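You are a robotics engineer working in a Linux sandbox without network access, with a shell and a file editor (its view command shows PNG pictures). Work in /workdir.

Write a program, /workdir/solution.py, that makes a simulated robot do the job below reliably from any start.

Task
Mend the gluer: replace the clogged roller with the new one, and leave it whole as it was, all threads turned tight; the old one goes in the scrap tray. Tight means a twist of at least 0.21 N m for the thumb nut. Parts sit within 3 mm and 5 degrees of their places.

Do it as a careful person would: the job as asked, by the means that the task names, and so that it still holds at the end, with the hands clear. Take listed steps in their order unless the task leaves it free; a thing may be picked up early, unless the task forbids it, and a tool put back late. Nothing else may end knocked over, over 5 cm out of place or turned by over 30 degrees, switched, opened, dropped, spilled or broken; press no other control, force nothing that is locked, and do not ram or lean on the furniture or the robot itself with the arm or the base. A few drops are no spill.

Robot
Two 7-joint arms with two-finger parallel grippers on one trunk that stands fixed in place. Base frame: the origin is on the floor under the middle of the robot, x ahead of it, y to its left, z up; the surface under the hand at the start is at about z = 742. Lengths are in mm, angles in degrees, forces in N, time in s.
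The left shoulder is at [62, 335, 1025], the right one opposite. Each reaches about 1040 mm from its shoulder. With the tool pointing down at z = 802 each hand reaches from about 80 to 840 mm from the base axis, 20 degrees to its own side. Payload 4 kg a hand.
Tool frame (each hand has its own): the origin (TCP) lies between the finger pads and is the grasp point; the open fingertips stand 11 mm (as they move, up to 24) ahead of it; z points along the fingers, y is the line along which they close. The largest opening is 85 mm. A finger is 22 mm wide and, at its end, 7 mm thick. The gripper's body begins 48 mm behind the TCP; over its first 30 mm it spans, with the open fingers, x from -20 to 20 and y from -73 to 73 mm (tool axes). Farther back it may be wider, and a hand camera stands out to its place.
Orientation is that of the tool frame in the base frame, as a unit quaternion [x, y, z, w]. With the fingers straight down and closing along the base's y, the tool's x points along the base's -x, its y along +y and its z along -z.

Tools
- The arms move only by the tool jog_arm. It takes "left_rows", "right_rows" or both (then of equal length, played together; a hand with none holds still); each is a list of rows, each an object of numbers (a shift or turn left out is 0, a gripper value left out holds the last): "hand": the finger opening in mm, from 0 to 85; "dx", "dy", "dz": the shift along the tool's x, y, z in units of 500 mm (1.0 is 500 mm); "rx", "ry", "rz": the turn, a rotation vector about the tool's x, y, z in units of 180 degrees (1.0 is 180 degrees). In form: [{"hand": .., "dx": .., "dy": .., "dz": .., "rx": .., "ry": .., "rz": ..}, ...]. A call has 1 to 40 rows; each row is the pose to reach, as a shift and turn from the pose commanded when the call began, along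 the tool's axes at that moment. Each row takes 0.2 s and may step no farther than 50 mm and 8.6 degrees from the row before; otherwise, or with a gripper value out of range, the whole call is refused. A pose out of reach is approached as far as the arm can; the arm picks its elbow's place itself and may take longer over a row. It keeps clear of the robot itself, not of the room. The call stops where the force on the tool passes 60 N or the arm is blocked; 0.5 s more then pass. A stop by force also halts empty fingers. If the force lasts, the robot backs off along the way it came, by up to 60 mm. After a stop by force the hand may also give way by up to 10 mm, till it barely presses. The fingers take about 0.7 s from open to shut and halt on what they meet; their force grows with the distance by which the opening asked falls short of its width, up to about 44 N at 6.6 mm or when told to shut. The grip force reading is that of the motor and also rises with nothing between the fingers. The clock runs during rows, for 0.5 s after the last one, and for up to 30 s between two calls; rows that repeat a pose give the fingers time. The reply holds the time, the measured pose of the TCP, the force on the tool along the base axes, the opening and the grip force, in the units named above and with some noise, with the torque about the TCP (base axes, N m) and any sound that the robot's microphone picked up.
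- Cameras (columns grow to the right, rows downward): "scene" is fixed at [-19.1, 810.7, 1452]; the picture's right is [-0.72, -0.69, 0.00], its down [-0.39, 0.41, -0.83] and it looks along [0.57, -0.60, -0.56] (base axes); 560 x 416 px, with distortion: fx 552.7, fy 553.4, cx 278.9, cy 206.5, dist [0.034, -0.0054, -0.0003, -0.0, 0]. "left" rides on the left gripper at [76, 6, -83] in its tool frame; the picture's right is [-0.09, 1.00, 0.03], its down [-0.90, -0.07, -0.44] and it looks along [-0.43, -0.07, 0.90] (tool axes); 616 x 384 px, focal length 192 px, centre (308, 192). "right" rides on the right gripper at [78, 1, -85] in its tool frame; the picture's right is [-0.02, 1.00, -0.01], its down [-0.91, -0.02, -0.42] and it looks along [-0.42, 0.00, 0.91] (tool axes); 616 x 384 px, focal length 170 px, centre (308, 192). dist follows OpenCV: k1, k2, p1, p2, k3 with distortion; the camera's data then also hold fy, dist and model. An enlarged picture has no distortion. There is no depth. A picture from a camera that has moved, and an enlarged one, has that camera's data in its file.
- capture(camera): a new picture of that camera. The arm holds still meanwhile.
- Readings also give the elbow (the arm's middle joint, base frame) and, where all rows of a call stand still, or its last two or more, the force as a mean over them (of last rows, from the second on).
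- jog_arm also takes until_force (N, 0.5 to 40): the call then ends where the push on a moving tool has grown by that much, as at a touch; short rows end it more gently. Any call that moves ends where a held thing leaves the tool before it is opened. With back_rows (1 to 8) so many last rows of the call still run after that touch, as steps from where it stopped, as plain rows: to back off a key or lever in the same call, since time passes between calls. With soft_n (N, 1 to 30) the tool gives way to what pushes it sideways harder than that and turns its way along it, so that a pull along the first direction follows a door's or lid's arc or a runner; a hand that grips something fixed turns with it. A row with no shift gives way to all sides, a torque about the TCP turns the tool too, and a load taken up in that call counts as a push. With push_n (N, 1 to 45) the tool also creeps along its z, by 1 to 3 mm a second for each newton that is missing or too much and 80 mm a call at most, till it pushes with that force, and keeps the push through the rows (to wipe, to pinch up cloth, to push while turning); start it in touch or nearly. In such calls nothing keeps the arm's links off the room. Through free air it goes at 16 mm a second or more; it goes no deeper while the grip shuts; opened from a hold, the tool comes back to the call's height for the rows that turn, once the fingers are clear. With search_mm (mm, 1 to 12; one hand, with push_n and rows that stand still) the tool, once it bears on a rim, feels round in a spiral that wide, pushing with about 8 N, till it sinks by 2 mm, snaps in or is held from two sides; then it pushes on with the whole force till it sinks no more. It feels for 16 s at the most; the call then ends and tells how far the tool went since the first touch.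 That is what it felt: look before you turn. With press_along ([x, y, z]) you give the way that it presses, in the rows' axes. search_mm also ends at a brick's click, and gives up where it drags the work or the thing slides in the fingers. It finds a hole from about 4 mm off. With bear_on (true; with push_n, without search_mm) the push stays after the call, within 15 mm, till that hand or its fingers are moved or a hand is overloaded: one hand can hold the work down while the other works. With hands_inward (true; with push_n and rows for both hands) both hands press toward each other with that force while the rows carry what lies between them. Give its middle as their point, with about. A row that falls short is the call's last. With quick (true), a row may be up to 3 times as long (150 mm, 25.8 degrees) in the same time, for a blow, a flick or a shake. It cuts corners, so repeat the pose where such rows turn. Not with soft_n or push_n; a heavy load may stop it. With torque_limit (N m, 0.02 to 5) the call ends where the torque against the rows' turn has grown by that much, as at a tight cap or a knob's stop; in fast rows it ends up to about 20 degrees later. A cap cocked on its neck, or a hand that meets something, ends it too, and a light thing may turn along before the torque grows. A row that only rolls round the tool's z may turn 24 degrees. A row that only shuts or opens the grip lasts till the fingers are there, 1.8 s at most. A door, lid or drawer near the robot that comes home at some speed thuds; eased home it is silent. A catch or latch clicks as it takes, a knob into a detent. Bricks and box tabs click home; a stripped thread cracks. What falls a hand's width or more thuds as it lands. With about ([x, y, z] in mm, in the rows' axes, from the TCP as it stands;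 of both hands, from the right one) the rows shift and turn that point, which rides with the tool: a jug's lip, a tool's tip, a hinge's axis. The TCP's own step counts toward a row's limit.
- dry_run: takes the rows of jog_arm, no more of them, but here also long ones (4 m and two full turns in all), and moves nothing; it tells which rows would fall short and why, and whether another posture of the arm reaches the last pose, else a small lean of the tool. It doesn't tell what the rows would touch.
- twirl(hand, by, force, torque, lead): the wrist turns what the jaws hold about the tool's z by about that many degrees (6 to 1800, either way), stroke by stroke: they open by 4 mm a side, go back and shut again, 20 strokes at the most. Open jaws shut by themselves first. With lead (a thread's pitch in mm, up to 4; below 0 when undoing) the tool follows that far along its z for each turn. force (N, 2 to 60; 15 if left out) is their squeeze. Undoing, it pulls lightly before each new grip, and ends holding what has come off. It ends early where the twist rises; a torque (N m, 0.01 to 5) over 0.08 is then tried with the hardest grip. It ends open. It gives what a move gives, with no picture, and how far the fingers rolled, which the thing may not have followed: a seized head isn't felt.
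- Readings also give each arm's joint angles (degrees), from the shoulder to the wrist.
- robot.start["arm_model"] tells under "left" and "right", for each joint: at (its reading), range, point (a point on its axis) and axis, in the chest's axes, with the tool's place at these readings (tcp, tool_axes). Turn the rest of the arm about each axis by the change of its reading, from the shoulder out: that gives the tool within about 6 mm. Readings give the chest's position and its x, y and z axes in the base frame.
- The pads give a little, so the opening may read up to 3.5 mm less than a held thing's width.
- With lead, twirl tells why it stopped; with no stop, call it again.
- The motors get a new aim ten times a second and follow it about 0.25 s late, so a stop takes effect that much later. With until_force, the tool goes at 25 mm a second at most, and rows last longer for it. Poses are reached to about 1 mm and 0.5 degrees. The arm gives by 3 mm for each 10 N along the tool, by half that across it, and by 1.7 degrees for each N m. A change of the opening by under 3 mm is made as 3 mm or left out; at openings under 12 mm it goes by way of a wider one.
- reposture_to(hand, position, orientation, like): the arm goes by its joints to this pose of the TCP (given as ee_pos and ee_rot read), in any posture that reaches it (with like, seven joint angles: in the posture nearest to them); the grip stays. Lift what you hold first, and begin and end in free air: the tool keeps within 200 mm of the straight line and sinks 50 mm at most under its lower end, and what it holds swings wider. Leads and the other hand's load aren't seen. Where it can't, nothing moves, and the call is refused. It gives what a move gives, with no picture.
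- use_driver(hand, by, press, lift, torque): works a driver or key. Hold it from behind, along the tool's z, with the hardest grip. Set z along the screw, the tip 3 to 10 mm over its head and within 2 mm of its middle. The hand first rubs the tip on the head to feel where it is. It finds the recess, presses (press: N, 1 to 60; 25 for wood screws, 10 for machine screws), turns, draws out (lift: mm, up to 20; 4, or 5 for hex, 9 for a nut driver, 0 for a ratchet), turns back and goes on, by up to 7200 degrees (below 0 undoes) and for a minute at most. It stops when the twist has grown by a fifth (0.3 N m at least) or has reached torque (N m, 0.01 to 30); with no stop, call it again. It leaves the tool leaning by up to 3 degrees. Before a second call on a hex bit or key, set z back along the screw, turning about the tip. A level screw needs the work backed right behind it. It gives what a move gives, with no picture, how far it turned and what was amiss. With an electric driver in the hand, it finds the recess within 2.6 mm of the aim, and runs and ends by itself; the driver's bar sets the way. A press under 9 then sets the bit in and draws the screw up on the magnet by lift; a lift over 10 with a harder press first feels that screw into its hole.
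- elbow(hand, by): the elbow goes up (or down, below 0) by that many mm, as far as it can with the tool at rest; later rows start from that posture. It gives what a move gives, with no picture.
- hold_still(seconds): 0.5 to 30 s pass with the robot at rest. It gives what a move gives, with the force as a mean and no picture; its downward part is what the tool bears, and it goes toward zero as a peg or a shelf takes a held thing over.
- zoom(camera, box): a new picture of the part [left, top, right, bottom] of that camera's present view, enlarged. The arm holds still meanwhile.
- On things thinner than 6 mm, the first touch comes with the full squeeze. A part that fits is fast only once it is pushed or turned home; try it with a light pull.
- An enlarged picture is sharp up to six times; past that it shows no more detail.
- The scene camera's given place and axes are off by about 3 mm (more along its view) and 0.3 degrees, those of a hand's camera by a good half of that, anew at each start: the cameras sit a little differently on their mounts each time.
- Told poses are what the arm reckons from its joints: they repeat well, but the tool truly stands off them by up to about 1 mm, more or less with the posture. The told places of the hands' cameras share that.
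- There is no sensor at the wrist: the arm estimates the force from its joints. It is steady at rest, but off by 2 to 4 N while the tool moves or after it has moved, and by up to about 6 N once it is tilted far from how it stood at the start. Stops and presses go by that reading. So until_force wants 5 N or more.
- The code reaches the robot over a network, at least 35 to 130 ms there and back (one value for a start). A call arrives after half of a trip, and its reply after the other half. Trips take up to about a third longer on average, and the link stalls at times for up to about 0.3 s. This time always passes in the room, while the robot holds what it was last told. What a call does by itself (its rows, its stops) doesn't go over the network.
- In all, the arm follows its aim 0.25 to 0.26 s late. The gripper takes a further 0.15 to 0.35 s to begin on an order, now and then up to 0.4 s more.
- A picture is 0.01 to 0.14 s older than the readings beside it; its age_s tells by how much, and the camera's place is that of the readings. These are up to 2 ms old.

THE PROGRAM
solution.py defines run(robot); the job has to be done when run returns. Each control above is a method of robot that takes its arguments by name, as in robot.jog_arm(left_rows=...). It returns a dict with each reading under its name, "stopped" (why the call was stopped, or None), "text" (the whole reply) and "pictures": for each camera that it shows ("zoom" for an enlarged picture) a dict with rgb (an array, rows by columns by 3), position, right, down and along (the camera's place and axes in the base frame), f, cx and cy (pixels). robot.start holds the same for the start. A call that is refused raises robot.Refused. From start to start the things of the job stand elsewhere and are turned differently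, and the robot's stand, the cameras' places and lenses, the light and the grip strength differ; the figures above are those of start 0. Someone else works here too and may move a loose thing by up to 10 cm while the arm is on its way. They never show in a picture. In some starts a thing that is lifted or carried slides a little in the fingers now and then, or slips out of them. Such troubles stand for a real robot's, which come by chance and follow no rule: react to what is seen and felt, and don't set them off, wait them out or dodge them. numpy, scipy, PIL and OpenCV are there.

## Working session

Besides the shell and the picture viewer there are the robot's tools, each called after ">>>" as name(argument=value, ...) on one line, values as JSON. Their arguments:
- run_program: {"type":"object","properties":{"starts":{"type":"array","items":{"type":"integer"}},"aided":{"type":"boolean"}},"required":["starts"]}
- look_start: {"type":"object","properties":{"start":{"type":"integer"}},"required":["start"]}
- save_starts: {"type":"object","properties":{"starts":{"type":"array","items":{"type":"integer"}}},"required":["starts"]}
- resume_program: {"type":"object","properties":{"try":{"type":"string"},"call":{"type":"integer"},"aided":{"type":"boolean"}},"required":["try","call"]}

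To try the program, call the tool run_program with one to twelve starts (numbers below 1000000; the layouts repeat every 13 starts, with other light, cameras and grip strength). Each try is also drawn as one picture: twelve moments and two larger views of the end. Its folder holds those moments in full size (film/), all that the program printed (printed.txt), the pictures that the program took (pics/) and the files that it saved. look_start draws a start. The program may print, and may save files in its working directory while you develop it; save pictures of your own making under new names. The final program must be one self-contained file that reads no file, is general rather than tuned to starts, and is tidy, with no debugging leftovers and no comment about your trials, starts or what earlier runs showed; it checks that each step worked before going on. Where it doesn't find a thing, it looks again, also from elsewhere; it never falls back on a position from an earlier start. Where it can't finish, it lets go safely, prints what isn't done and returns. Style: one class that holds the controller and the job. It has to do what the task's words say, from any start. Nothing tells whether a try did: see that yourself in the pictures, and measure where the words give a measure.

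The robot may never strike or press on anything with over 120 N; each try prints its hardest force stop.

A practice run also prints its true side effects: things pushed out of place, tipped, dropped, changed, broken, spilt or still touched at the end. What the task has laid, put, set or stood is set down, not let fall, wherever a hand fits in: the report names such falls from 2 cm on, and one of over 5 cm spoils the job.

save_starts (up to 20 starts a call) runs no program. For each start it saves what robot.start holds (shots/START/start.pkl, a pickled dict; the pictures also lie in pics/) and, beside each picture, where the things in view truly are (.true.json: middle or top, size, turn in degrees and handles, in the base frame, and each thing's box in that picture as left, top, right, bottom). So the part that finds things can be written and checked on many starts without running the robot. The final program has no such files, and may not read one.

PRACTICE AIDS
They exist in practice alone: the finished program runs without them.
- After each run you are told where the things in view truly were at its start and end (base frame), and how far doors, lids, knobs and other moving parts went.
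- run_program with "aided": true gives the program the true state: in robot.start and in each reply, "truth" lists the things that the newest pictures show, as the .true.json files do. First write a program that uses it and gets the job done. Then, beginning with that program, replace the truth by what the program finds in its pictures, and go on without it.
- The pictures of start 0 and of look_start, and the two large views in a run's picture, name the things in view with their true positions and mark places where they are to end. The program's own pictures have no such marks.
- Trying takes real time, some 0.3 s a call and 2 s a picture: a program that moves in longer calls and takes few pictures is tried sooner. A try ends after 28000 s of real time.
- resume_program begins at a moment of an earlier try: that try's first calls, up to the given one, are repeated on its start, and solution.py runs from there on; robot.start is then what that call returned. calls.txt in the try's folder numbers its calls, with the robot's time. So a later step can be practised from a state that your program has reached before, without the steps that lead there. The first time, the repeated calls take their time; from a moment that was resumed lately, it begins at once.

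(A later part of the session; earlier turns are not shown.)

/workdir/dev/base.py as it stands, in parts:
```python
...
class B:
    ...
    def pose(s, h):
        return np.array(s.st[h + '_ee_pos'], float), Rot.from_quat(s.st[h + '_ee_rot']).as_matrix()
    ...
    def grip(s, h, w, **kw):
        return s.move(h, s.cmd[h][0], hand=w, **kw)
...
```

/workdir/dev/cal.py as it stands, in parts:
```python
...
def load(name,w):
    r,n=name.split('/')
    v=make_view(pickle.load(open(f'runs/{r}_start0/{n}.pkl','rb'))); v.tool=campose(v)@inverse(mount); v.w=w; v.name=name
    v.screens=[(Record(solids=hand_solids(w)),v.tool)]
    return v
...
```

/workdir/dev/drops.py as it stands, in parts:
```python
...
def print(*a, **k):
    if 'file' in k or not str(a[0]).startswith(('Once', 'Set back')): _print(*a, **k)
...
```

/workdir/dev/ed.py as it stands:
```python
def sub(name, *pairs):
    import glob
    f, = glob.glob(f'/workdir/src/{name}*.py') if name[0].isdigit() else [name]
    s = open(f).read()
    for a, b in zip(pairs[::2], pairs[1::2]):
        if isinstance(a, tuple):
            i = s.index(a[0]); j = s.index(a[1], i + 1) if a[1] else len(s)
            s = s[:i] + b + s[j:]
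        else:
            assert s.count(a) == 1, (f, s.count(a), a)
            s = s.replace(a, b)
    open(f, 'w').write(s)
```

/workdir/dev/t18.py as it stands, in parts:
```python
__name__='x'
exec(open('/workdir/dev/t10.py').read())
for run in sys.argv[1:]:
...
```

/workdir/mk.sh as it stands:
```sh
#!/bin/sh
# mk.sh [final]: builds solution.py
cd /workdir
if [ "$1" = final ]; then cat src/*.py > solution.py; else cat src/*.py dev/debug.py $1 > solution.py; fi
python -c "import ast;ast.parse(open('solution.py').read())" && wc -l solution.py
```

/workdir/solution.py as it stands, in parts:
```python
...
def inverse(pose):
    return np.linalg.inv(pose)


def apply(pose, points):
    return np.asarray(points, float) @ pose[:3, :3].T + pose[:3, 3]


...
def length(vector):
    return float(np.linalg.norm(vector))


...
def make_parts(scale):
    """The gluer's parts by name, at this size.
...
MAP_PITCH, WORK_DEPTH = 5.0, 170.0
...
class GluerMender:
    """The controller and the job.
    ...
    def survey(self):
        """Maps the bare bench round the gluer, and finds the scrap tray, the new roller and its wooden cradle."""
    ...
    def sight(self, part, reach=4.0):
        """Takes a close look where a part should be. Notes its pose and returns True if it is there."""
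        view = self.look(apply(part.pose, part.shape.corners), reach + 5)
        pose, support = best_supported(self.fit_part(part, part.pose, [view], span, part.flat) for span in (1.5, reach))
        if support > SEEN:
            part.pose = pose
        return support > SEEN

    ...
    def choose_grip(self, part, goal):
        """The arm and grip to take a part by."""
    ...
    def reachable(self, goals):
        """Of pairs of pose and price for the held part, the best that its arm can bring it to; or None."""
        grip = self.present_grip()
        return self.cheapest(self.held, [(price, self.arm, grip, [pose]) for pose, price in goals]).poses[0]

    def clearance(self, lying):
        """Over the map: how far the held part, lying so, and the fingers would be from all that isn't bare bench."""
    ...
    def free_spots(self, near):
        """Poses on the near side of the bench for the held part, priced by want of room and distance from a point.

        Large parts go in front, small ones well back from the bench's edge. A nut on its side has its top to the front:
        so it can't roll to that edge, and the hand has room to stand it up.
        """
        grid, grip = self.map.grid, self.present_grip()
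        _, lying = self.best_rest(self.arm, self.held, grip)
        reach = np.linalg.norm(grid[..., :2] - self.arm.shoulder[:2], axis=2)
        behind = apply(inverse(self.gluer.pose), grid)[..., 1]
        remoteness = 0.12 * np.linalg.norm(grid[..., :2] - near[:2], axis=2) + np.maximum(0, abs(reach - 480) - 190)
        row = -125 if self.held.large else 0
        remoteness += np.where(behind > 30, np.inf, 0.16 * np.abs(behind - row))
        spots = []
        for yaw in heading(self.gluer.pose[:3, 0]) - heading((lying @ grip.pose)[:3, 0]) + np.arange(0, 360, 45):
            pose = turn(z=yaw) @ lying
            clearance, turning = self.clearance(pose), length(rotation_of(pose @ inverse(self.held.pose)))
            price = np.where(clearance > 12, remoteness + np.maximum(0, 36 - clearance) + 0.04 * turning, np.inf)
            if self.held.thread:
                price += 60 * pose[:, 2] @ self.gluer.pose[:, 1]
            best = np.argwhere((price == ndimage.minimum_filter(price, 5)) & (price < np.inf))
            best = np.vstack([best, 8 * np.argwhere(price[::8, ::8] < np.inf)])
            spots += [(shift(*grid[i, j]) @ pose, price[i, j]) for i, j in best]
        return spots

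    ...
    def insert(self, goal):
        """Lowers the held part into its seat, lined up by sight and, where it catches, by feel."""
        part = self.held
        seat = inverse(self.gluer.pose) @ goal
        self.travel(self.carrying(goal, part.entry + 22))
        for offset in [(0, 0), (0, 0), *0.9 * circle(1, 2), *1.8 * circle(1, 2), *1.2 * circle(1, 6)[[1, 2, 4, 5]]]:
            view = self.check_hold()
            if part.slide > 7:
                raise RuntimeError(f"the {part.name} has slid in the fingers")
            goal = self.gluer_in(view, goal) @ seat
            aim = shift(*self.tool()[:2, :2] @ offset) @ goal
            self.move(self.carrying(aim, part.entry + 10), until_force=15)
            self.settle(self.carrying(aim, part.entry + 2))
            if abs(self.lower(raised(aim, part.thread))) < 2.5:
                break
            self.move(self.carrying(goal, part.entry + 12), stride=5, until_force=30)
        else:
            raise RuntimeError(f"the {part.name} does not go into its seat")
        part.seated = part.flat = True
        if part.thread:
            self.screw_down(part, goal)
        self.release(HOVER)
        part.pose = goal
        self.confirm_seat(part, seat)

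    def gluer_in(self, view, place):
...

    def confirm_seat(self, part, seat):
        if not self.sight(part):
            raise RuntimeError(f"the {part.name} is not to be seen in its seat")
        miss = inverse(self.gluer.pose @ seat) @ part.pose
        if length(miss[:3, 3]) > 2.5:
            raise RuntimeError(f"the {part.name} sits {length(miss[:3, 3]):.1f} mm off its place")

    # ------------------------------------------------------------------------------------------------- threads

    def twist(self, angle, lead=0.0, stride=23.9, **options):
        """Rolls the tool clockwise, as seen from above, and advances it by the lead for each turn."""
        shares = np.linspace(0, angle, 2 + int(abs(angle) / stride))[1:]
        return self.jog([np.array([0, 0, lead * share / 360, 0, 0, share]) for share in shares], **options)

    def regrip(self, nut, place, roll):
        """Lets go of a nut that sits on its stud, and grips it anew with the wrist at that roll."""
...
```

```bash
cd /workdir && cat > /tmp/e4.py <<'EOF'
import sys; sys.path.insert(0,'/workdir/dev')
from ed import sub
sub('90', '''        part.pose = goal
        self.confirm_seat(part, seat)
''', '''        self.confirm_seat(part, goal)
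''', ('''    def confirm_seat(self, part, seat):''', '''    # ------------------------------------------------------------------------------------------------- threads'''),
'''    def confirm_seat(self, part, goal):
        part.pose = goal
        if not self.sight(part):
            raise RuntimeError(f"the {part.name} is not to be seen in its seat")
        miss = length((part.pose - goal)[:3, 3])
        if miss > 2.5:
            raise RuntimeError(f"the {part.name} sits {miss:.1f} mm off its place")

''')
sub('80', '''        Large parts go in front, small ones well back from the bench's edge. A nut on its side has its top to the front:
        so it can't roll to that edge, and the hand has room to stand it up.
''', '''        Large parts go in front, small ones well back from the bench's edges. A nut on its side has its top to the
        front: so it can't roll to that edge, and the hand has room to stand it up.
''', '''        spots = []
''', '''        if not self.held.large:
            from_left, from_front = MAP_PITCH * np.indices(reach.shape)
            remoteness += 0.6 * np.maximum(0, 160 - np.min([from_left, from_left[::-1], from_front], axis=0))
        spots = []
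''')
EOF
python /tmp/e4.py && ./mk.sh final && awk 'length>120' solution.py | wc -l && cat > /tmp/c3.py <<'EOF'
import sys; sys.path.insert(0,'/workdir')
import solution as new, good_039 as old, pickle, glob, numpy as np
for f in sorted(glob.glob('/workdir/runs/029_start*/survey.pkl'))+['/workdir/runs/026_start62/survey.pkl']:
    for mod in (old,new):
        s=pickle.load(open(f,'rb')); m=mod.GluerMender.__new__(mod.GluerMender); m.__dict__.update(s); m.overviews=[]
        fresh=mod.make_parts(m.gluer.scale)
        for n,p in m.parts.items(): vars(p).update({k:x for k,x in vars(fresh[n]).items() if k not in ('pose','lost','flat','seated','done')})
        row=[]
        for name in reversed(mod.STACK):
            p=m.parts[name]
            m.arm,p.grip=m.choose_grip(p,None); m.arm.calibrated=True
            m.held,p.in_hand=p,mod.inverse(p.grip.pose)
            spot=m.reachable(m.free_spots(p.pose[:3,3]))
            if spot is None: row.append('NONE'); p.lost=True; m.held=None; continue
            cell=mod.apply(mod.inverse(m.map.frame),spot[:3,3])[:2].round().astype(int)
            if not p.large: row.append('%5d,%4d c%2d'%(*(mod.inverse(m.gluer.pose)@spot)[:2,3],min(99,m.clearance(spot)[tuple(cell)])))
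            p.pose,p.seated,m.held=spot,False,None
        print(f.split('/')[3][-2:],'old' if mod is old else 'new','edge %d'%(mod.inverse(m.gluer.pose)@m.map.frame)[1,3],' | '.join(row))
EOF
python /tmp/c3.py
```

```text
1716 solution.py
0
64 old edge -222   174, -12 c35 |  -159,  -2 c35 |   250, -12 c25 |  -184, -86 c35
64 new edge -222   174, -12 c35 |  -159,  -2 c35 |   250, -12 c25 |  -169, -67 c20
65 old edge -214   180, -43 c35 |  -469,   1 c40 |  -234,  26 c22 |  -514, -48 c25
65 new edge -214   180, -43 c35 |   270, -53 c35 |  -234,  26 c22 |  -219, -34 c20
66 old edge -215   185,  -1 c40 |  -179,  -1 c35 |    65,-131 c35 |  -434,   0 c38
66 new edge -215   185,  -1 c40 |  -179,  -1 c35 |    65,-131 c35 |  -404, -56 c36
67 old edge -211   165,  -2 c30 |  -164,  -2 c30 |   240, -32 c30 |  -160, -47 c15
67 new edge -211   165,  -2 c30 |  -164,  -2 c30 |   240, -32 c30 |  -160, -47 c15
68 old edge -222   179, -27 c35 |  -180,  -2 c35 |    19,-132 c35 |  -230, -31 c25
68 new edge -222   179, -27 c35 |  -180,  -2 c35 |  -230, -31 c25 |  -410, -72 c32
69 old edge -212   179, -22 c35 |     0,-131 c35 |  -105,-131 c35 |  -160,  28 c18
69 new edge -212   179, -22 c35 |   249, -41 c36 |   144, -76 c14 |  -160,  28 c18
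70 old edge -211   189, -16 c35 |   189,-107 c36 |   254,   8 c20 |  -465,  -1 c36
70 new edge -211   189, -16 c35 |   275, -12 c36 |   339,  13 c25 |  -405, -56 c35
71 old edge -214   185, -24 c35 |     0,-134 c35 |    80,-143 c35 |  -170,  -4 c25
71 new edge -214   185, -24 c35 |   270, -19 c35 |   340, -29 c36 |  -179, -44 c35
72 old edge -212   205,   2 c40 |  -174,  -2 c30 |   245,  -2 c15 |  -170, -47 c15
72 new edge -212   205,   2 c40 |  -174,  -2 c30 |   245,  -2 c15 |  -170, -47 c15
73 old edge -217   180,  -3 c35 |   -39,-138 c40 |   155, -63 c15 |   -94,-123 c20
73 new edge -217   180,  -3 c35 |  -224,   2 c15 |   160, -68 c20 |   260, -18 c20
74 old edge -211   199, -31 c35 |  -160,   3 c14 |   169,-117 c35 |  -155,-131 c35
74 new edge -211   199, -31 c35 |  -160,   3 c14 |   274,  -7 c20 |  -395,  23 c18
76 old edge -214   189,  -4 c35 |  -190,  25 c32 |   164, -69 c20 |  -469,  -4 c39
76 new edge -214   189,  -4 c35 |  -190,  25 c32 |   164, -54 c14 |  -185, -54 c35
62 old edge -224     0,-144 c35 |   -84,-144 c35 |   155, -33 c20 |   480,  16 c38
62 new edge -224   175, -53 c35 |   -74,-129 c35 |   315, -23 c39 |   265, -53 c25
```

>>> run_program(starts=[112,113,114,115,116,117,118,119,120,121,122,123])

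```text
start 112: the program ran to its end; ended at 1140 s after 627 calls; force stops 0; side effects: none; picture: runs/040_start112/film.png
truly, at the start (base frame, mm): new roller middle [599.0, 399.0, 766.0], turned 170.0 degrees; pressure roller middle [655.0, 231.0, 837.0], turned -91.0 degrees; spacer block middle [653.0, 143.0, 815.0], turned -91.0 degrees; spacer block middle [657.0, 320.0, 815.0], turned 89.0 degrees; bridge bar middle [655.0, 231.0, 863.0], turned -91.0 degrees; thumb nut middle [700.0, 152.0, 866.0], turned -105.0 degrees; thumb nut middle [611.0, 310.0, 866.0], turned 79.0 degrees; clogged roller middle [655.0, 231.0, 793.0], turned -91.0 degrees; scrap tray top [730.0, -64.0, 748.0], turned -111.0 degrees; scrap tray middle [730.0, -64.0, 763.0], turned -111.0 degrees
truly, at the end (base frame, mm): new roller middle [655.0, 231.0, 793.0], turned 89.0 degrees; pressure roller middle [655.0, 231.0, 837.0], turned -91.0 degrees; spacer block middle [653.0, 142.0, 815.0], turned -91.0 degrees; spacer block middle [657.0, 321.0, 815.0], turned 89.0 degrees; bridge bar middle [655.0, 231.0, 863.0], turned -91.0 degrees; thumb nut middle [700.0, 152.0, 865.0], turned -140.0 degrees; thumb nut middle [611.0, 310.0, 865.0], turned 44.0 degrees; clogged roller middle [731.0, -64.0, 770.0], turned 69.0 degrees; scrap tray top [730.0, -64.0, 748.0], turned -111.0 degrees; right punched insole middle [493.0, -665.0, 759.0], turned -89.0 degrees; insole rest middle [498.0, -665.0, 751.0], turned -1.0 degrees; right pegged last middle [684.0, -630.0, 783.0], turned 2.0 degrees; left pegged last middle [682.0, -725.0, 783.0], turned -4.0 degrees; roller cradle middle [643.0, 547.0, 751.0], turned 79.0 degrees; left punched insole middle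 [493.0, -875.0, 759.0], turned -93.0 degrees; insole rest middle [488.0, -875.0, 751.0], turned -1.0 degrees
The gluer is mended.

start 113: the program ran to its end; ended at 1184 s after 659 calls; force stops 0; side effects: none; picture: runs/040_start113/film.png
truly, at the start (base frame, mm): new roller middle [675.0, 596.0, 755.0], turned 24.0 degrees; pressure roller middle [596.0, 359.0, 834.0], turned -84.0 degrees; spacer block middle [606.0, 261.0, 809.0], turned -84.0 degrees; spacer block middle [585.0, 456.0, 809.0], turned 96.0 degrees; bridge bar middle [596.0, 359.0, 862.0], turned -84.0 degrees; thumb nut middle [656.0, 278.0, 865.0], turned 119.0 degrees; thumb nut middle [536.0, 439.0, 866.0], turned 0.0 degrees; clogged roller middle [596.0, 359.0, 785.0], turned -84.0 degrees; scrap tray top [725.0, 98.0, 735.0], turned -74.0 degrees; roller cradle middle [558.0, 627.0, 738.0], turned -56.0 degrees
truly, at the end (base frame, mm): new roller middle [597.0, 358.0, 785.0], turned 96.0 degrees; pressure roller middle [596.0, 358.0, 834.0], turned -84.0 degrees; spacer block middle [607.0, 260.0, 809.0], turned -84.0 degrees; spacer block middle [585.0, 457.0, 809.0], turned 96.0 degrees; bridge bar middle [596.0, 359.0, 862.0], turned -84.0 degrees; thumb nut middle [656.0, 278.0, 865.0], turned -151.0 degrees; thumb nut middle [536.0, 439.0, 865.0], turned -121.0 degrees; clogged roller middle [726.0, 99.0, 759.0], turned -74.0 degrees; scrap tray top [725.0, 98.0, 735.0], turned -74.0 degrees; right punched insole middle [554.0, -551.0, 747.0], turned -82.0 degrees; roller cradle middle [558.0, 627.0, 738.0], turned -56.0 degrees; insole rest middle [560.0, -550.0, 738.0], turned 6.0 degrees; left punched insole middle [582.0, -759.0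, 747.0], turned -86.0 degrees; insole rest middle [577.0, -760.0, 738.0], turned 6.0 degrees; left pegged last middle [750.0, -585.0, 771.0], turned 3.0 degrees
The gluer is mended.

start 114: the program ran to its end; ended at 1081 s after 607 calls; force stops 0; side effects: none; picture: runs/040_start114/film.png
truly, at the start (base frame, mm): new roller middle [479.0, 192.0, 759.0], turned 179.0 degrees; pressure roller middle [491.0, 38.0, 828.0], turned -92.0 degrees; spacer block middle [487.0, -48.0, 807.0], turned -92.0 degrees; spacer block middle [495.0, 124.0, 807.0], turned 87.0 degrees; bridge bar middle [492.0, 38.0, 854.0], turned -92.0 degrees; thumb nut middle [533.0, -40.0, 857.0], turned 169.0 degrees; thumb nut middle [450.0, 115.0, 856.0], turned -9.0 degrees; clogged roller middle [491.0, 38.0, 786.0], turned -92.0 degrees; scrap tray top [566.0, -232.0, 742.0], turned -84.0 degrees; scrap tray middle [566.0, -232.0, 757.0], turned -84.0 degrees; roller cradle middle [552.0, 333.0, 744.0], turned -79.0 degrees
truly, at the end (base frame, mm): new roller middle [491.0, 38.0, 786.0], turned -92.0 degrees; pressure roller middle [491.0, 38.0, 828.0], turned -92.0 degrees; spacer block middle [488.0, -49.0, 807.0], turned -92.0 degrees; spacer block middle [496.0, 124.0, 807.0], turned 88.0 degrees; bridge bar middle [492.0, 37.0, 853.0], turned -92.0 degrees; thumb nut middle [533.0, -40.0, 855.0], turned -78.0 degrees; thumb nut middle [450.0, 115.0, 855.0], turned -131.0 degrees; clogged roller middle [566.0, -232.0, 763.0], turned -84.0 degrees; scrap tray top [566.0, -232.0, 742.0], turned -84.0 degrees; right pegged last middle [502.0, -824.0, 778.0], turned 1.0 degrees; right punched insole middle [310.0, -856.0, 754.0], turned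 -90.0 degrees; left pegged last middle [498.0, -918.0, 778.0], turned -5.0 degrees; insole rest middle [315.0, -856.0, 745.0], turned -2.0 degrees
The gluer is mended.

start 115: the program ran to its end; ended at 1127 s after 635 calls; force stops 0; side effects: none; picture: runs/040_start115/film.png
truly, at the start (base frame, mm): new roller middle [403.0, 372.0, 767.0], turned -32.0 degrees; pressure roller middle [547.0, 393.0, 842.0], turned -52.0 degrees; spacer block middle [606.0, 319.0, 819.0], turned -52.0 degrees; spacer block middle [489.0, 467.0, 819.0], turned 128.0 degrees; bridge bar middle [548.0, 393.0, 870.0], turned -52.0 degrees; thumb nut middle [638.0, 359.0, 873.0], turned -23.0 degrees; thumb nut middle [458.0, 428.0, 873.0], turned -6.0 degrees; clogged roller middle [548.0, 393.0, 795.0], turned -52.0 degrees; scrap tray top [800.0, 254.0, 747.0], turned -52.0 degrees; roller cradle middle [357.0, 682.0, 750.0], turned -4.0 degrees; leaflet middle [611.0, 869.0, 886.0], turned -53.0 degrees
truly, at the end (base frame, mm): new roller middle [548.0, 394.0, 795.0], turned -52.0 degrees; pressure roller middle [547.0, 393.0, 842.0], turned -52.0 degrees; spacer block middle [607.0, 318.0, 819.0], turned -52.0 degrees; spacer block middle [489.0, 468.0, 819.0], turned 128.0 degrees; bridge bar middle [549.0, 393.0, 870.0], turned -51.0 degrees; thumb nut middle [638.0, 359.0, 872.0], turned -85.0 degrees; thumb nut middle [458.0, 428.0, 872.0], turned -11.0 degrees; clogged roller middle [800.0, 255.0, 770.0], turned -52.0 degrees; scrap tray top [800.0, 254.0, 747.0], turned -52.0 degrees; roller cradle middle [357.0, 682.0, 750.0], turned -4.0 degrees; leaflet middle [611.0, 869.0, 886.0], turned -53.0 degrees
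The gluer is mended.

start 116: the program ran to its end; ended at 1117 s after 624 calls; force stops 0; side effects: none; picture: runs/040_start116/film.png
truly, at the start (base frame, mm): new roller middle [607.0, 370.0, 776.0], turned 84.0 degrees; pressure roller middle [490.0, 88.0, 838.0], turned -86.0 degrees; spacer block middle [495.0, 2.0, 817.0], turned -86.0 degrees; spacer block middle [484.0, 173.0, 817.0], turned 94.0 degrees; bridge bar middle [490.0, 88.0, 863.0], turned -86.0 degrees; thumb nut middle [539.0, 16.0, 866.0], turned -34.0 degrees; thumb nut middle [441.0, 160.0, 866.0], turned 79.0 degrees; clogged roller middle [490.0, 88.0, 796.0], turned -86.0 degrees; scrap tray top [594.0, -194.0, 753.0], turned -100.0 degrees; roller cradle middle [563.0, 342.0, 755.0], turned -100.0 degrees; scrap tray middle [594.0, -194.0, 768.0], turned -100.0 degrees; leaflet middle [802.0, 402.0, 878.0], turned -94.0 degrees
truly, at the end (base frame, mm): new roller middle [490.0, 87.0, 796.0], turned -86.0 degrees; pressure roller middle [490.0, 87.0, 838.0], turned -86.0 degrees; spacer block middle [495.0, 2.0, 817.0], turned -86.0 degrees; spacer block middle [485.0, 174.0, 817.0], turned 94.0 degrees; bridge bar middle [491.0, 87.0, 863.0], turned -86.0 degrees; thumb nut middle [539.0, 16.0, 865.0], turned 28.0 degrees; thumb nut middle [441.0, 160.0, 865.0], turned 84.0 degrees; clogged roller middle [595.0, -194.0, 774.0], turned 79.0 degrees; scrap tray top [594.0, -194.0, 753.0], turned -100.0 degrees; right pegged last middle [591.0, -768.0, 788.0], turned 7.0 degrees; right punched insole middle [403.0, -820.0, 764.0], turned -84.0 degrees; insole rest middle [409.0, -819.0, 755.0], turned 4.0 degrees; left pegged last middle [597.0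, -862.0, 788.0], turned 1.0 degrees
The gluer is mended.

start 117: the program ran to its end; ended at 1053 s after 584 calls; force stops 0; side effects: none; picture: runs/040_start117/film.png
truly, at the start (base frame, mm): new roller middle [411.0, 304.0, 763.0], turned -180.0 degrees; pressure roller middle [450.0, 155.0, 833.0], turned -90.0 degrees; spacer block middle [451.0, 68.0, 811.0], turned -90.0 degrees; spacer block middle [450.0, 242.0, 811.0], turned 90.0 degrees; bridge bar middle [451.0, 155.0, 858.0], turned -90.0 degrees; thumb nut middle [496.0, 78.0, 860.0], turned -90.0 degrees; thumb nut middle [405.0, 231.0, 861.0], turned -1.0 degrees; clogged roller middle [451.0, 155.0, 789.0], turned -90.0 degrees; scrap tray top [522.0, -133.0, 746.0], turned -101.0 degrees; scrap tray middle [522.0, -133.0, 761.0], turned -101.0 degrees; roller cradle middle [498.0, 482.0, 748.0], turned -101.0 degrees; leaflet middle [739.0, 380.0, 866.0], turned -91.0 degrees
truly, at the end (base frame, mm): new roller middle [450.0, 155.0, 789.0], turned 90.0 degrees; pressure roller middle [451.0, 154.0, 833.0], turned -90.0 degrees; spacer block middle [451.0, 67.0, 811.0], turned -90.0 degrees; spacer block middle [451.0, 243.0, 811.0], turned 90.0 degrees; bridge bar middle [452.0, 154.0, 858.0], turned -90.0 degrees; thumb nut middle [496.0, 78.0, 860.0], turned -137.0 degrees; thumb nut middle [405.0, 231.0, 860.0], turned -57.0 degrees; clogged roller middle [522.0, -133.0, 767.0], turned 79.0 degrees; scrap tray top [522.0, -133.0, 746.0], turned -101.0 degrees; right pegged last middle [501.0, -705.0, 782.0], turned 3.0 degrees; left pegged last middle [502.0, -800.0, 782.0], turned -3.0 degrees; roller cradle middle [498.0, 482.0, 748.0], turned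 -101.0 degrees; right punched insole middle [311.0, -746.0, 758.0], turned -88.0 degrees; insole rest middle [316.0, -746.0, 749.0], turned 0.0 degrees
The gluer is mended.

start 118: the program ran to its end; ended at 1215 s after 666 calls; force stops 0; side effects: none; picture: runs/040_start118/film.png
truly, at the start (base frame, mm): new roller middle [427.0, 155.0, 767.0], turned -86.0 degrees; pressure roller middle [601.0, 96.0, 837.0], turned -89.0 degrees; spacer block middle [603.0, 9.0, 816.0], turned -89.0 degrees; spacer block middle [600.0, 184.0, 816.0], turned 91.0 degrees; bridge bar middle [602.0, 96.0, 863.0], turned -89.0 degrees; thumb nut middle [649.0, 20.0, 865.0], turned -89.0 degrees; thumb nut middle [555.0, 173.0, 866.0], turned -146.0 degrees; clogged roller middle [602.0, 96.0, 794.0], turned -89.0 degrees; scrap tray top [717.0, -172.0, 750.0], turned -99.0 degrees; roller cradle middle [598.0, 421.0, 752.0], turned -63.0 degrees; scrap tray middle [717.0, -172.0, 764.0], turned -99.0 degrees
truly, at the end (base frame, mm): new roller middle [602.0, 96.0, 794.0], turned -89.0 degrees; pressure roller middle [602.0, 96.0, 838.0], turned -89.0 degrees; spacer block middle [603.0, 8.0, 816.0], turned -89.0 degrees; spacer block middle [600.0, 185.0, 816.0], turned 91.0 degrees; bridge bar middle [602.0, 97.0, 863.0], turned -89.0 degrees; thumb nut middle [649.0, 20.0, 865.0], turned 121.0 degrees; thumb nut middle [555.0, 173.0, 865.0], turned -169.0 degrees; clogged roller middle [718.0, -172.0, 771.0], turned 81.0 degrees; scrap tray top [717.0, -172.0, 750.0], turned -99.0 degrees; right punched insole middle [477.0, -806.0, 761.0], turned -87.0 degrees; insole rest middle [482.0, -806.0, 752.0], turned 1.0 degrees; right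 pegged last middle [666.0, -763.0, 781.0], turned 4.0 degrees; roller cradle middle [598.0, 421.0, 752.0], turned -63.0 degrees
The gluer is mended.

start 119: the program ran to its end; ended at 1192 s after 650 calls; force stops 0; side effects: none; picture: runs/040_start119/film.png
truly, at the start (base frame, mm): new roller middle [572.0, 193.0, 760.0], turned 68.0 degrees; pressure roller middle [527.0, -99.0, 827.0], turned -91.0 degrees; spacer block middle [525.0, -191.0, 804.0], turned -91.0 degrees; spacer block middle [528.0, -8.0, 804.0], turned 89.0 degrees; bridge bar middle [527.0, -99.0, 854.0], turned -91.0 degrees; thumb nut middle [574.0, -181.0, 856.0], turned 33.0 degrees; thumb nut middle [481.0, -18.0, 856.0], turned 98.0 degrees; clogged roller middle [527.0, -99.0, 782.0], turned -91.0 degrees; scrap tray top [633.0, -402.0, 736.0], turned -72.0 degrees; roller cradle middle [572.0, 193.0, 738.0], turned -112.0 degrees
truly, at the end (base frame, mm): new roller middle [527.0, -100.0, 782.0], turned -91.0 degrees; pressure roller middle [527.0, -100.0, 827.0], turned -91.0 degrees; spacer block middle [526.0, -192.0, 804.0], turned -91.0 degrees; spacer block middle [529.0, -7.0, 804.0], turned 89.0 degrees; bridge bar middle [528.0, -99.0, 854.0], turned -91.0 degrees; thumb nut middle [574.0, -181.0, 856.0], turned -142.0 degrees; thumb nut middle [481.0, -18.0, 856.0], turned -20.0 degrees; clogged roller middle [634.0, -403.0, 758.0], turned -73.0 degrees; scrap tray top [633.0, -402.0, 736.0], turned -72.0 degrees
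Once more: the pressure roller slipped out of the fingers.
The gluer is mended.

start 120: the program ran to its end; ended at 1040 s after 595 calls; force stops 0; side effects: none; picture: runs/040_start120/film.png
truly, at the start (base frame, mm): new roller middle [389.0, 318.0, 763.0], turned -98.0 degrees; pressure roller middle [502.0, 114.0, 832.0], turned -96.0 degrees; spacer block middle [494.0, 28.0, 810.0], turned -96.0 degrees; spacer block middle [511.0, 200.0, 810.0], turned 84.0 degrees; bridge bar middle [503.0, 114.0, 857.0], turned -96.0 degrees; thumb nut middle [540.0, 34.0, 859.0], turned 33.0 degrees; thumb nut middle [465.0, 194.0, 859.0], turned -96.0 degrees; clogged roller middle [502.0, 114.0, 789.0], turned -96.0 degrees; scrap tray top [543.0, -184.0, 745.0], turned -111.0 degrees; scrap tray middle [543.0, -184.0, 759.0], turned -111.0 degrees; roller cradle middle [562.0, 424.0, 748.0], turned 42.0 degrees
truly, at the end (base frame, mm): new roller middle [503.0, 113.0, 789.0], turned 84.0 degrees; pressure roller middle [503.0, 114.0, 832.0], turned -96.0 degrees; spacer block middle [494.0, 27.0, 810.0], turned -96.0 degrees; spacer block middle [512.0, 200.0, 810.0], turned 84.0 degrees; bridge bar middle [503.0, 114.0, 857.0], turned -96.0 degrees; thumb nut middle [540.0, 34.0, 859.0], turned -116.0 degrees; thumb nut middle [465.0, 194.0, 859.0], turned 55.0 degrees; clogged roller middle [543.0, -184.0, 766.0], turned 69.0 degrees; scrap tray top [543.0, -184.0, 745.0], turned -111.0 degrees; right pegged last middle [464.0, -747.0, 780.0], turned -3.0 degrees; left pegged last middle [455.0, -841.0, 780.0], turned -9.0 degrees; right punched insole middle [271.0, -768.0, 757.0], turned -94.0 degrees; insole rest middle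 [276.0, -768.0, 748.0], turned -6.0 degrees; roller cradle middle [562.0, 424.0, 748.0], turned 42.0 degrees
The gluer is mended.

start 121: the program ran to its end; ended at 1207 s after 636 calls; force stops 0; side effects: none; picture: runs/040_start121/film.png
truly, at the start (base frame, mm): new roller middle [520.0, 293.0, 758.0], turned 47.0 degrees; pressure roller middle [599.0, 36.0, 823.0], turned -88.0 degrees; spacer block middle [602.0, -52.0, 801.0], turned -88.0 degrees; spacer block middle [596.0, 125.0, 801.0], turned 92.0 degrees; bridge bar middle [599.0, 36.0, 848.0], turned -88.0 degrees; thumb nut middle [648.0, -40.0, 850.0], turned -88.0 degrees; thumb nut middle [550.0, 112.0, 850.0], turned -88.0 degrees; clogged roller middle [599.0, 36.0, 779.0], turned -88.0 degrees; scrap tray top [694.0, -273.0, 735.0], turned -92.0 degrees; roller cradle middle [520.0, 293.0, 736.0], turned -133.0 degrees
truly, at the end (base frame, mm): new roller middle [599.0, 36.0, 779.0], turned -88.0 degrees; pressure roller middle [599.0, 36.0, 823.0], turned -88.0 degrees; spacer block middle [603.0, -53.0, 801.0], turned -88.0 degrees; spacer block middle [596.0, 125.0, 801.0], turned 92.0 degrees; bridge bar middle [600.0, 37.0, 848.0], turned -88.0 degrees; thumb nut middle [648.0, -40.0, 850.0], turned 171.0 degrees; thumb nut middle [550.0, 112.0, 850.0], turned -139.0 degrees; clogged roller middle [693.0, -273.0, 756.0], turned 88.0 degrees; scrap tray top [694.0, -273.0, 735.0], turned -92.0 degrees; right punched insole middle [492.0, -869.0, 745.0], turned -86.0 degrees; insole rest middle [497.0, -868.0, 737.0], turned 2.0 degrees; right pegged last middle [681.0, -821.0, 770.0], turned 5.0 degrees
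The gluer is mended.

start 122: the program ran to its end; ended at 1157 s after 636 calls; force stops 0; side effects: none; picture: runs/040_start122/film.png
truly, at the start (base frame, mm): new roller middle [522.0, 582.0, 773.0], turned -117.0 degrees; pressure roller middle [501.0, 214.0, 847.0], turned -89.0 degrees; spacer block middle [503.0, 118.0, 823.0], turned -89.0 degrees; spacer block middle [499.0, 310.0, 823.0], turned 91.0 degrees; bridge bar middle [502.0, 214.0, 875.0], turned -89.0 degrees; thumb nut middle [554.0, 131.0, 878.0], turned -29.0 degrees; thumb nut middle [450.0, 298.0, 877.0], turned -89.0 degrees; clogged roller middle [501.0, 214.0, 799.0], turned -89.0 degrees; scrap tray top [616.0, -89.0, 750.0], turned -80.0 degrees; roller cradle middle [490.0, 460.0, 753.0], turned -126.0 degrees; scrap tray middle [616.0, -89.0, 763.0], turned -80.0 degrees; leaflet middle [793.0, 470.0, 884.0], turned -74.0 degrees
truly, at the end (base frame, mm): new roller middle [502.0, 214.0, 799.0], turned -89.0 degrees; pressure roller middle [501.0, 214.0, 847.0], turned -89.0 degrees; spacer block middle [503.0, 118.0, 823.0], turned -89.0 degrees; spacer block middle [499.0, 311.0, 823.0], turned 91.0 degrees; bridge bar middle [502.0, 214.0, 875.0], turned -89.0 degrees; thumb nut middle [554.0, 131.0, 877.0], turned -45.0 degrees; thumb nut middle [450.0, 298.0, 877.0], turned 13.0 degrees; clogged roller middle [616.0, -90.0, 773.0], turned -80.0 degrees; scrap tray top [616.0, -89.0, 750.0], turned -80.0 degrees; right pegged last middle [572.0, -644.0, 784.0], turned 4.0 degrees; right punched insole middle [383.0, -689.0, 761.0], turned -87.0 degrees; left pegged last middle [574.0, -739.0, 784.0], turned -2.0 degrees; insole rest middle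 [388.0, -688.0, 753.0], turned 1.0 degrees; roller cradle middle [490.0, 460.0, 753.0], turned -126.0 degrees; left punched insole middle [393.0, -899.0, 761.0], turned -91.0 degrees; insole rest middle [388.0, -899.0, 753.0], turned 1.0 degrees
Once more: the left spacer has slid in the fingers.
Once more: the fingers did not close on the right spacer.
The gluer is mended.

start 123: the program ran to its end; ended at 1206 s after 624 calls; force stops 0; side effects: none; picture: runs/040_start123/film.png
truly, at the start (base frame, mm): new roller middle [749.0, 264.0, 777.0], turned -119.0 degrees; pressure roller middle [651.0, -22.0, 843.0], turned -86.0 degrees; spacer block middle [657.0, -112.0, 821.0], turned -86.0 degrees; spacer block middle [645.0, 68.0, 821.0], turned 94.0 degrees; bridge bar middle [651.0, -22.0, 870.0], turned -86.0 degrees; thumb nut middle [704.0, -98.0, 872.0], turned -86.0 degrees; thumb nut middle [599.0, 54.0, 872.0], turned 143.0 degrees; clogged roller middle [651.0, -22.0, 798.0], turned -86.0 degrees; scrap tray top [763.0, -290.0, 753.0], turned -84.0 degrees; roller cradle middle [687.0, 235.0, 755.0], turned -117.0 degrees
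truly, at the end (base frame, mm): new roller middle [651.0, -22.0, 798.0], turned 94.0 degrees; pressure roller middle [651.0, -21.0, 843.0], turned -86.0 degrees; spacer block middle [658.0, -113.0, 821.0], turned -86.0 degrees; spacer block middle [645.0, 69.0, 821.0], turned 94.0 degrees; bridge bar middle [652.0, -21.0, 870.0], turned -86.0 degrees; thumb nut middle [704.0, -98.0, 872.0], turned 133.0 degrees; thumb nut middle [599.0, 54.0, 872.0], turned -130.0 degrees; clogged roller middle [763.0, -288.0, 775.0], turned -84.0 degrees; scrap tray top [763.0, -290.0, 753.0], turned -84.0 degrees
The gluer is mended.
```

```bash
cd /workdir && cp solution.py good_040.py && for s in 112 116; do grep -v jog_arm runs/040_start$s/calls.txt | tail -6 | tr '\n' ';'; echo; done
```

```text
475 829.8 s zoom;485 844.7 s zoom;548 969.9 s zoom;552 978.2 s zoom;564 994.9 s zoom;626 1135.7 s zoom;
477 810.9 s zoom;487 824.3 s zoom;548 954.8 s zoom;552 963.8 s zoom;562 977.1 s zoom;623 1112.6 s zoom;
```

View /workdir/runs/040_start122/film.png

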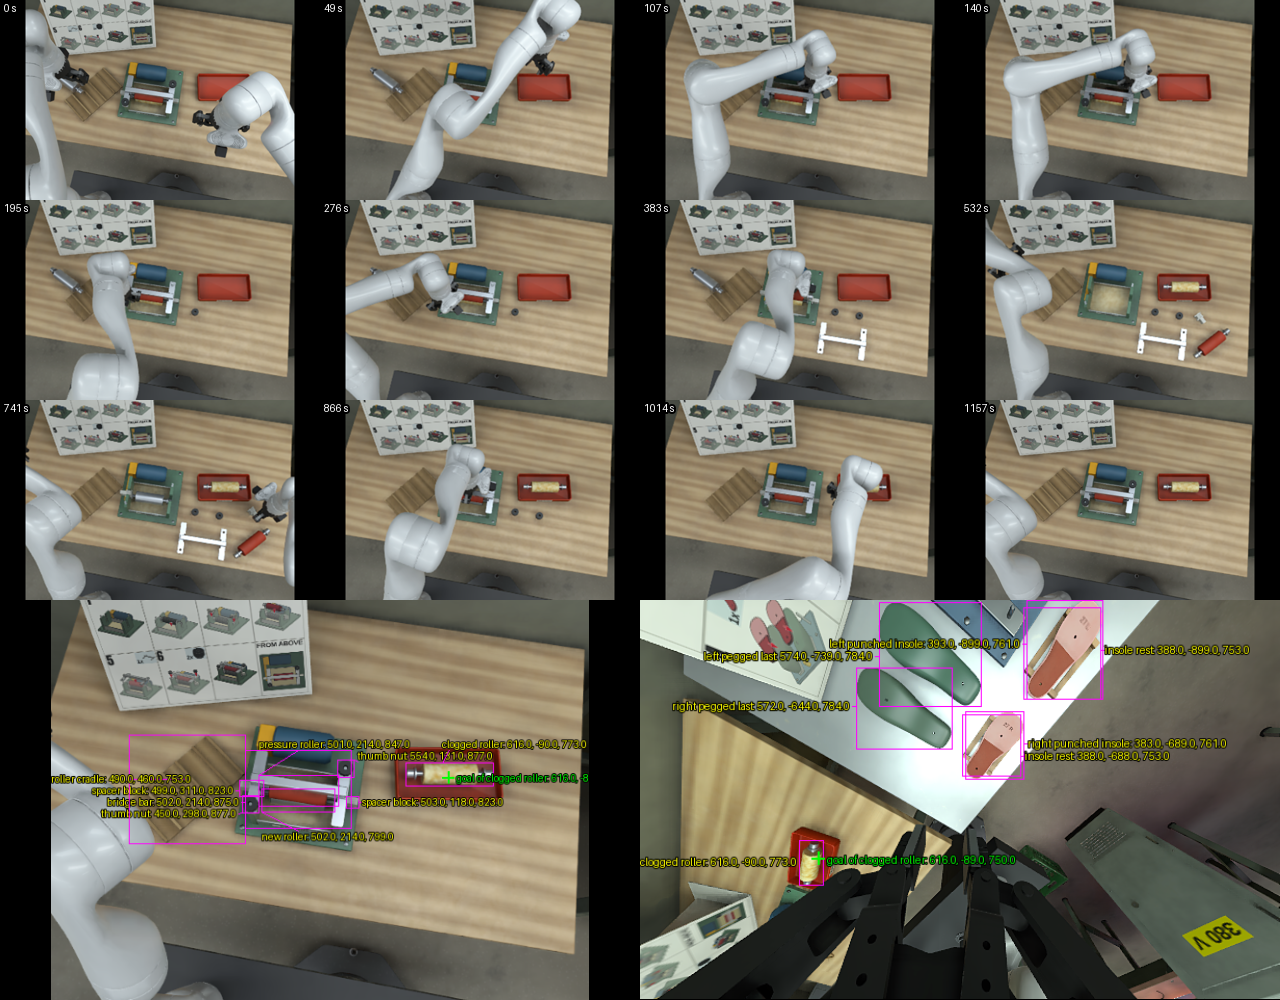

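```bash
cd /workdir && cp dev/probe3.py solution.py
```

```text
(no output)
```

>>> resume_program(try="040_start112", call=544, aided=true)

```text
start 112: the program ran to its end; ended at 1031 s after 112 calls; force stops 0; side effects: none; picture: runs/041_start112/film.png
truly, at the start (base frame, mm): new roller middle [599.0, 399.0, 766.0], turned 170.0 degrees; pressure roller middle [655.0, 231.0, 837.0], turned -91.0 degrees; spacer block middle [653.0, 143.0, 815.0], turned -91.0 degrees; spacer block middle [657.0, 320.0, 815.0], turned 89.0 degrees; bridge bar middle [655.0, 231.0, 863.0], turned -91.0 degrees; thumb nut middle [700.0, 152.0, 866.0], turned -105.0 degrees; thumb nut middle [611.0, 310.0, 866.0], turned 79.0 degrees; clogged roller middle [655.0, 231.0, 793.0], turned -91.0 degrees; scrap tray top [730.0, -64.0, 748.0], turned -111.0 degrees; scrap tray middle [730.0, -64.0, 763.0], turned -111.0 degrees
truly, at the end (base frame, mm): new roller middle [655.0, 231.0, 793.0], turned 89.0 degrees; pressure roller middle [655.0, 231.0, 837.0], turned -91.0 degrees; spacer block middle [653.0, 142.0, 815.0], turned -91.0 degrees; spacer block middle [657.0, 321.0, 815.0], turned 89.0 degrees; bridge bar middle [655.0, 231.0, 863.0], turned -91.0 degrees; thumb nut middle [650.0, 50.0, 755.0], turned 133.0 degrees; thumb nut middle [611.0, 310.0, 865.0], turned 45.0 degrees; clogged roller middle [731.0, -64.0, 770.0], turned 69.0 degrees; scrap tray top [730.0, -64.0, 748.0], turned -111.0 degrees; roller cradle middle [643.0, 547.0, 751.0], turned 79.0 degrees; right punched insole middle [493.0, -665.0, 759.0], turned -89.0 degrees; insole rest middle [498.0, -665.0, 751.0], turned -1.0 degrees; right pegged last middle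 [684.0, -630.0, 783.0], turned 2.0 degrees; left pegged last middle [682.0, -725.0, 783.0], turned -4.0 degrees; leaflet middle [974.0, 447.0, 877.0], turned -83.0 degrees; left punched insole middle [493.0, -875.0, 759.0], turned -93.0 degrees
onward [(0.0, 0.24), (0.0, 0.07), (0.0, 0.36), (1.0, 0.52), (1.0, 0.28), (1.0, 0.36), (1.0, 0.28)]
left 1 deg short of slip; slope 0.039; twist as left 0.66; zero -0.01; n 26
```

>>> resume_program(try="040_start116", call=544, aided=true)

```text
start 116: the program ran to its end; ended at 1014 s after 114 calls; force stops 0; side effects: none; picture: runs/042_start116/film.png
truly, at the start (base frame, mm): new roller middle [607.0, 370.0, 776.0], turned 84.0 degrees; pressure roller middle [490.0, 88.0, 838.0], turned -86.0 degrees; spacer block middle [495.0, 2.0, 817.0], turned -86.0 degrees; spacer block middle [484.0, 173.0, 817.0], turned 94.0 degrees; bridge bar middle [490.0, 88.0, 863.0], turned -86.0 degrees; thumb nut middle [539.0, 16.0, 866.0], turned -34.0 degrees; thumb nut middle [441.0, 160.0, 866.0], turned 79.0 degrees; clogged roller middle [490.0, 88.0, 796.0], turned -86.0 degrees; scrap tray top [594.0, -194.0, 753.0], turned -100.0 degrees; roller cradle middle [563.0, 342.0, 755.0], turned -100.0 degrees; scrap tray middle [594.0, -194.0, 768.0], turned -100.0 degrees; leaflet middle [802.0, 402.0, 878.0], turned -94.0 degrees
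truly, at the end (base frame, mm): new roller middle [490.0, 87.0, 796.0], turned -86.0 degrees; pressure roller middle [490.0, 87.0, 838.0], turned -86.0 degrees; spacer block middle [495.0, 2.0, 817.0], turned -86.0 degrees; spacer block middle [485.0, 174.0, 817.0], turned 94.0 degrees; bridge bar middle [491.0, 87.0, 863.0], turned -86.0 degrees; thumb nut middle [486.0, -93.0, 759.0], turned 106.0 degrees; thumb nut middle [441.0, 160.0, 865.0], turned 84.0 degrees; clogged roller middle [595.0, -194.0, 774.0], turned 79.0 degrees; scrap tray top [594.0, -194.0, 753.0], turned -100.0 degrees; roller cradle middle [563.0, 342.0, 755.0], turned -100.0 degrees; scrap tray middle [594.0, -194.0, 768.0], turned -100.0 degrees; leaflet middle [802.0, 402.0, 878.0], turned -94.0 degrees
onward [(1.0, 0.41), (1.0, 0.14), (1.0, 0.34), (1.0, 0.62), (1.0, 0.57), (1.0, 0.49), (1.0, 0.39)]
left 1 deg short of slip; slope 0.022; twist as left 0.53; zero 0.06; n 28
```

```bash
cd /workdir && cp good_040.py solution.py && cmp solution.py runs/040_start123/solution.py && echo restored && grep -nE "open\(|pickle|truth|imwrite|imread|import os|time\.|start [0-9]|run [0-9]|TODO|debug" solution.py; grep -n "^class \|print(" solution.py; python -m pyflakes solution.py 2>&1 | head
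```

```text
restored
800:    One arm works at a time. A step that goes wrong raises RuntimeError, a search that finds nothing LookupError.
334:def footprint(part, grip):
797:class GluerMender:
1356:                self.paint(free, apply(part.pose, footprint(part, part.grips[0])), 0)
1359:        fill_hull(stencil, footprint(self.held, self.present_grip()) @ (to_cells @ lying)[1::-1, :3].T + 30, 1)
1659:                print(f"Once more: {mishap}.")
1705:                print("The gluer is mended.")
1708:                print(f"Set back: {failure}.")
1711:            print(f"Not finished. Still to be put in place: the {', the '.join(undone)}.")
python3.13: No module named pyflakes
```

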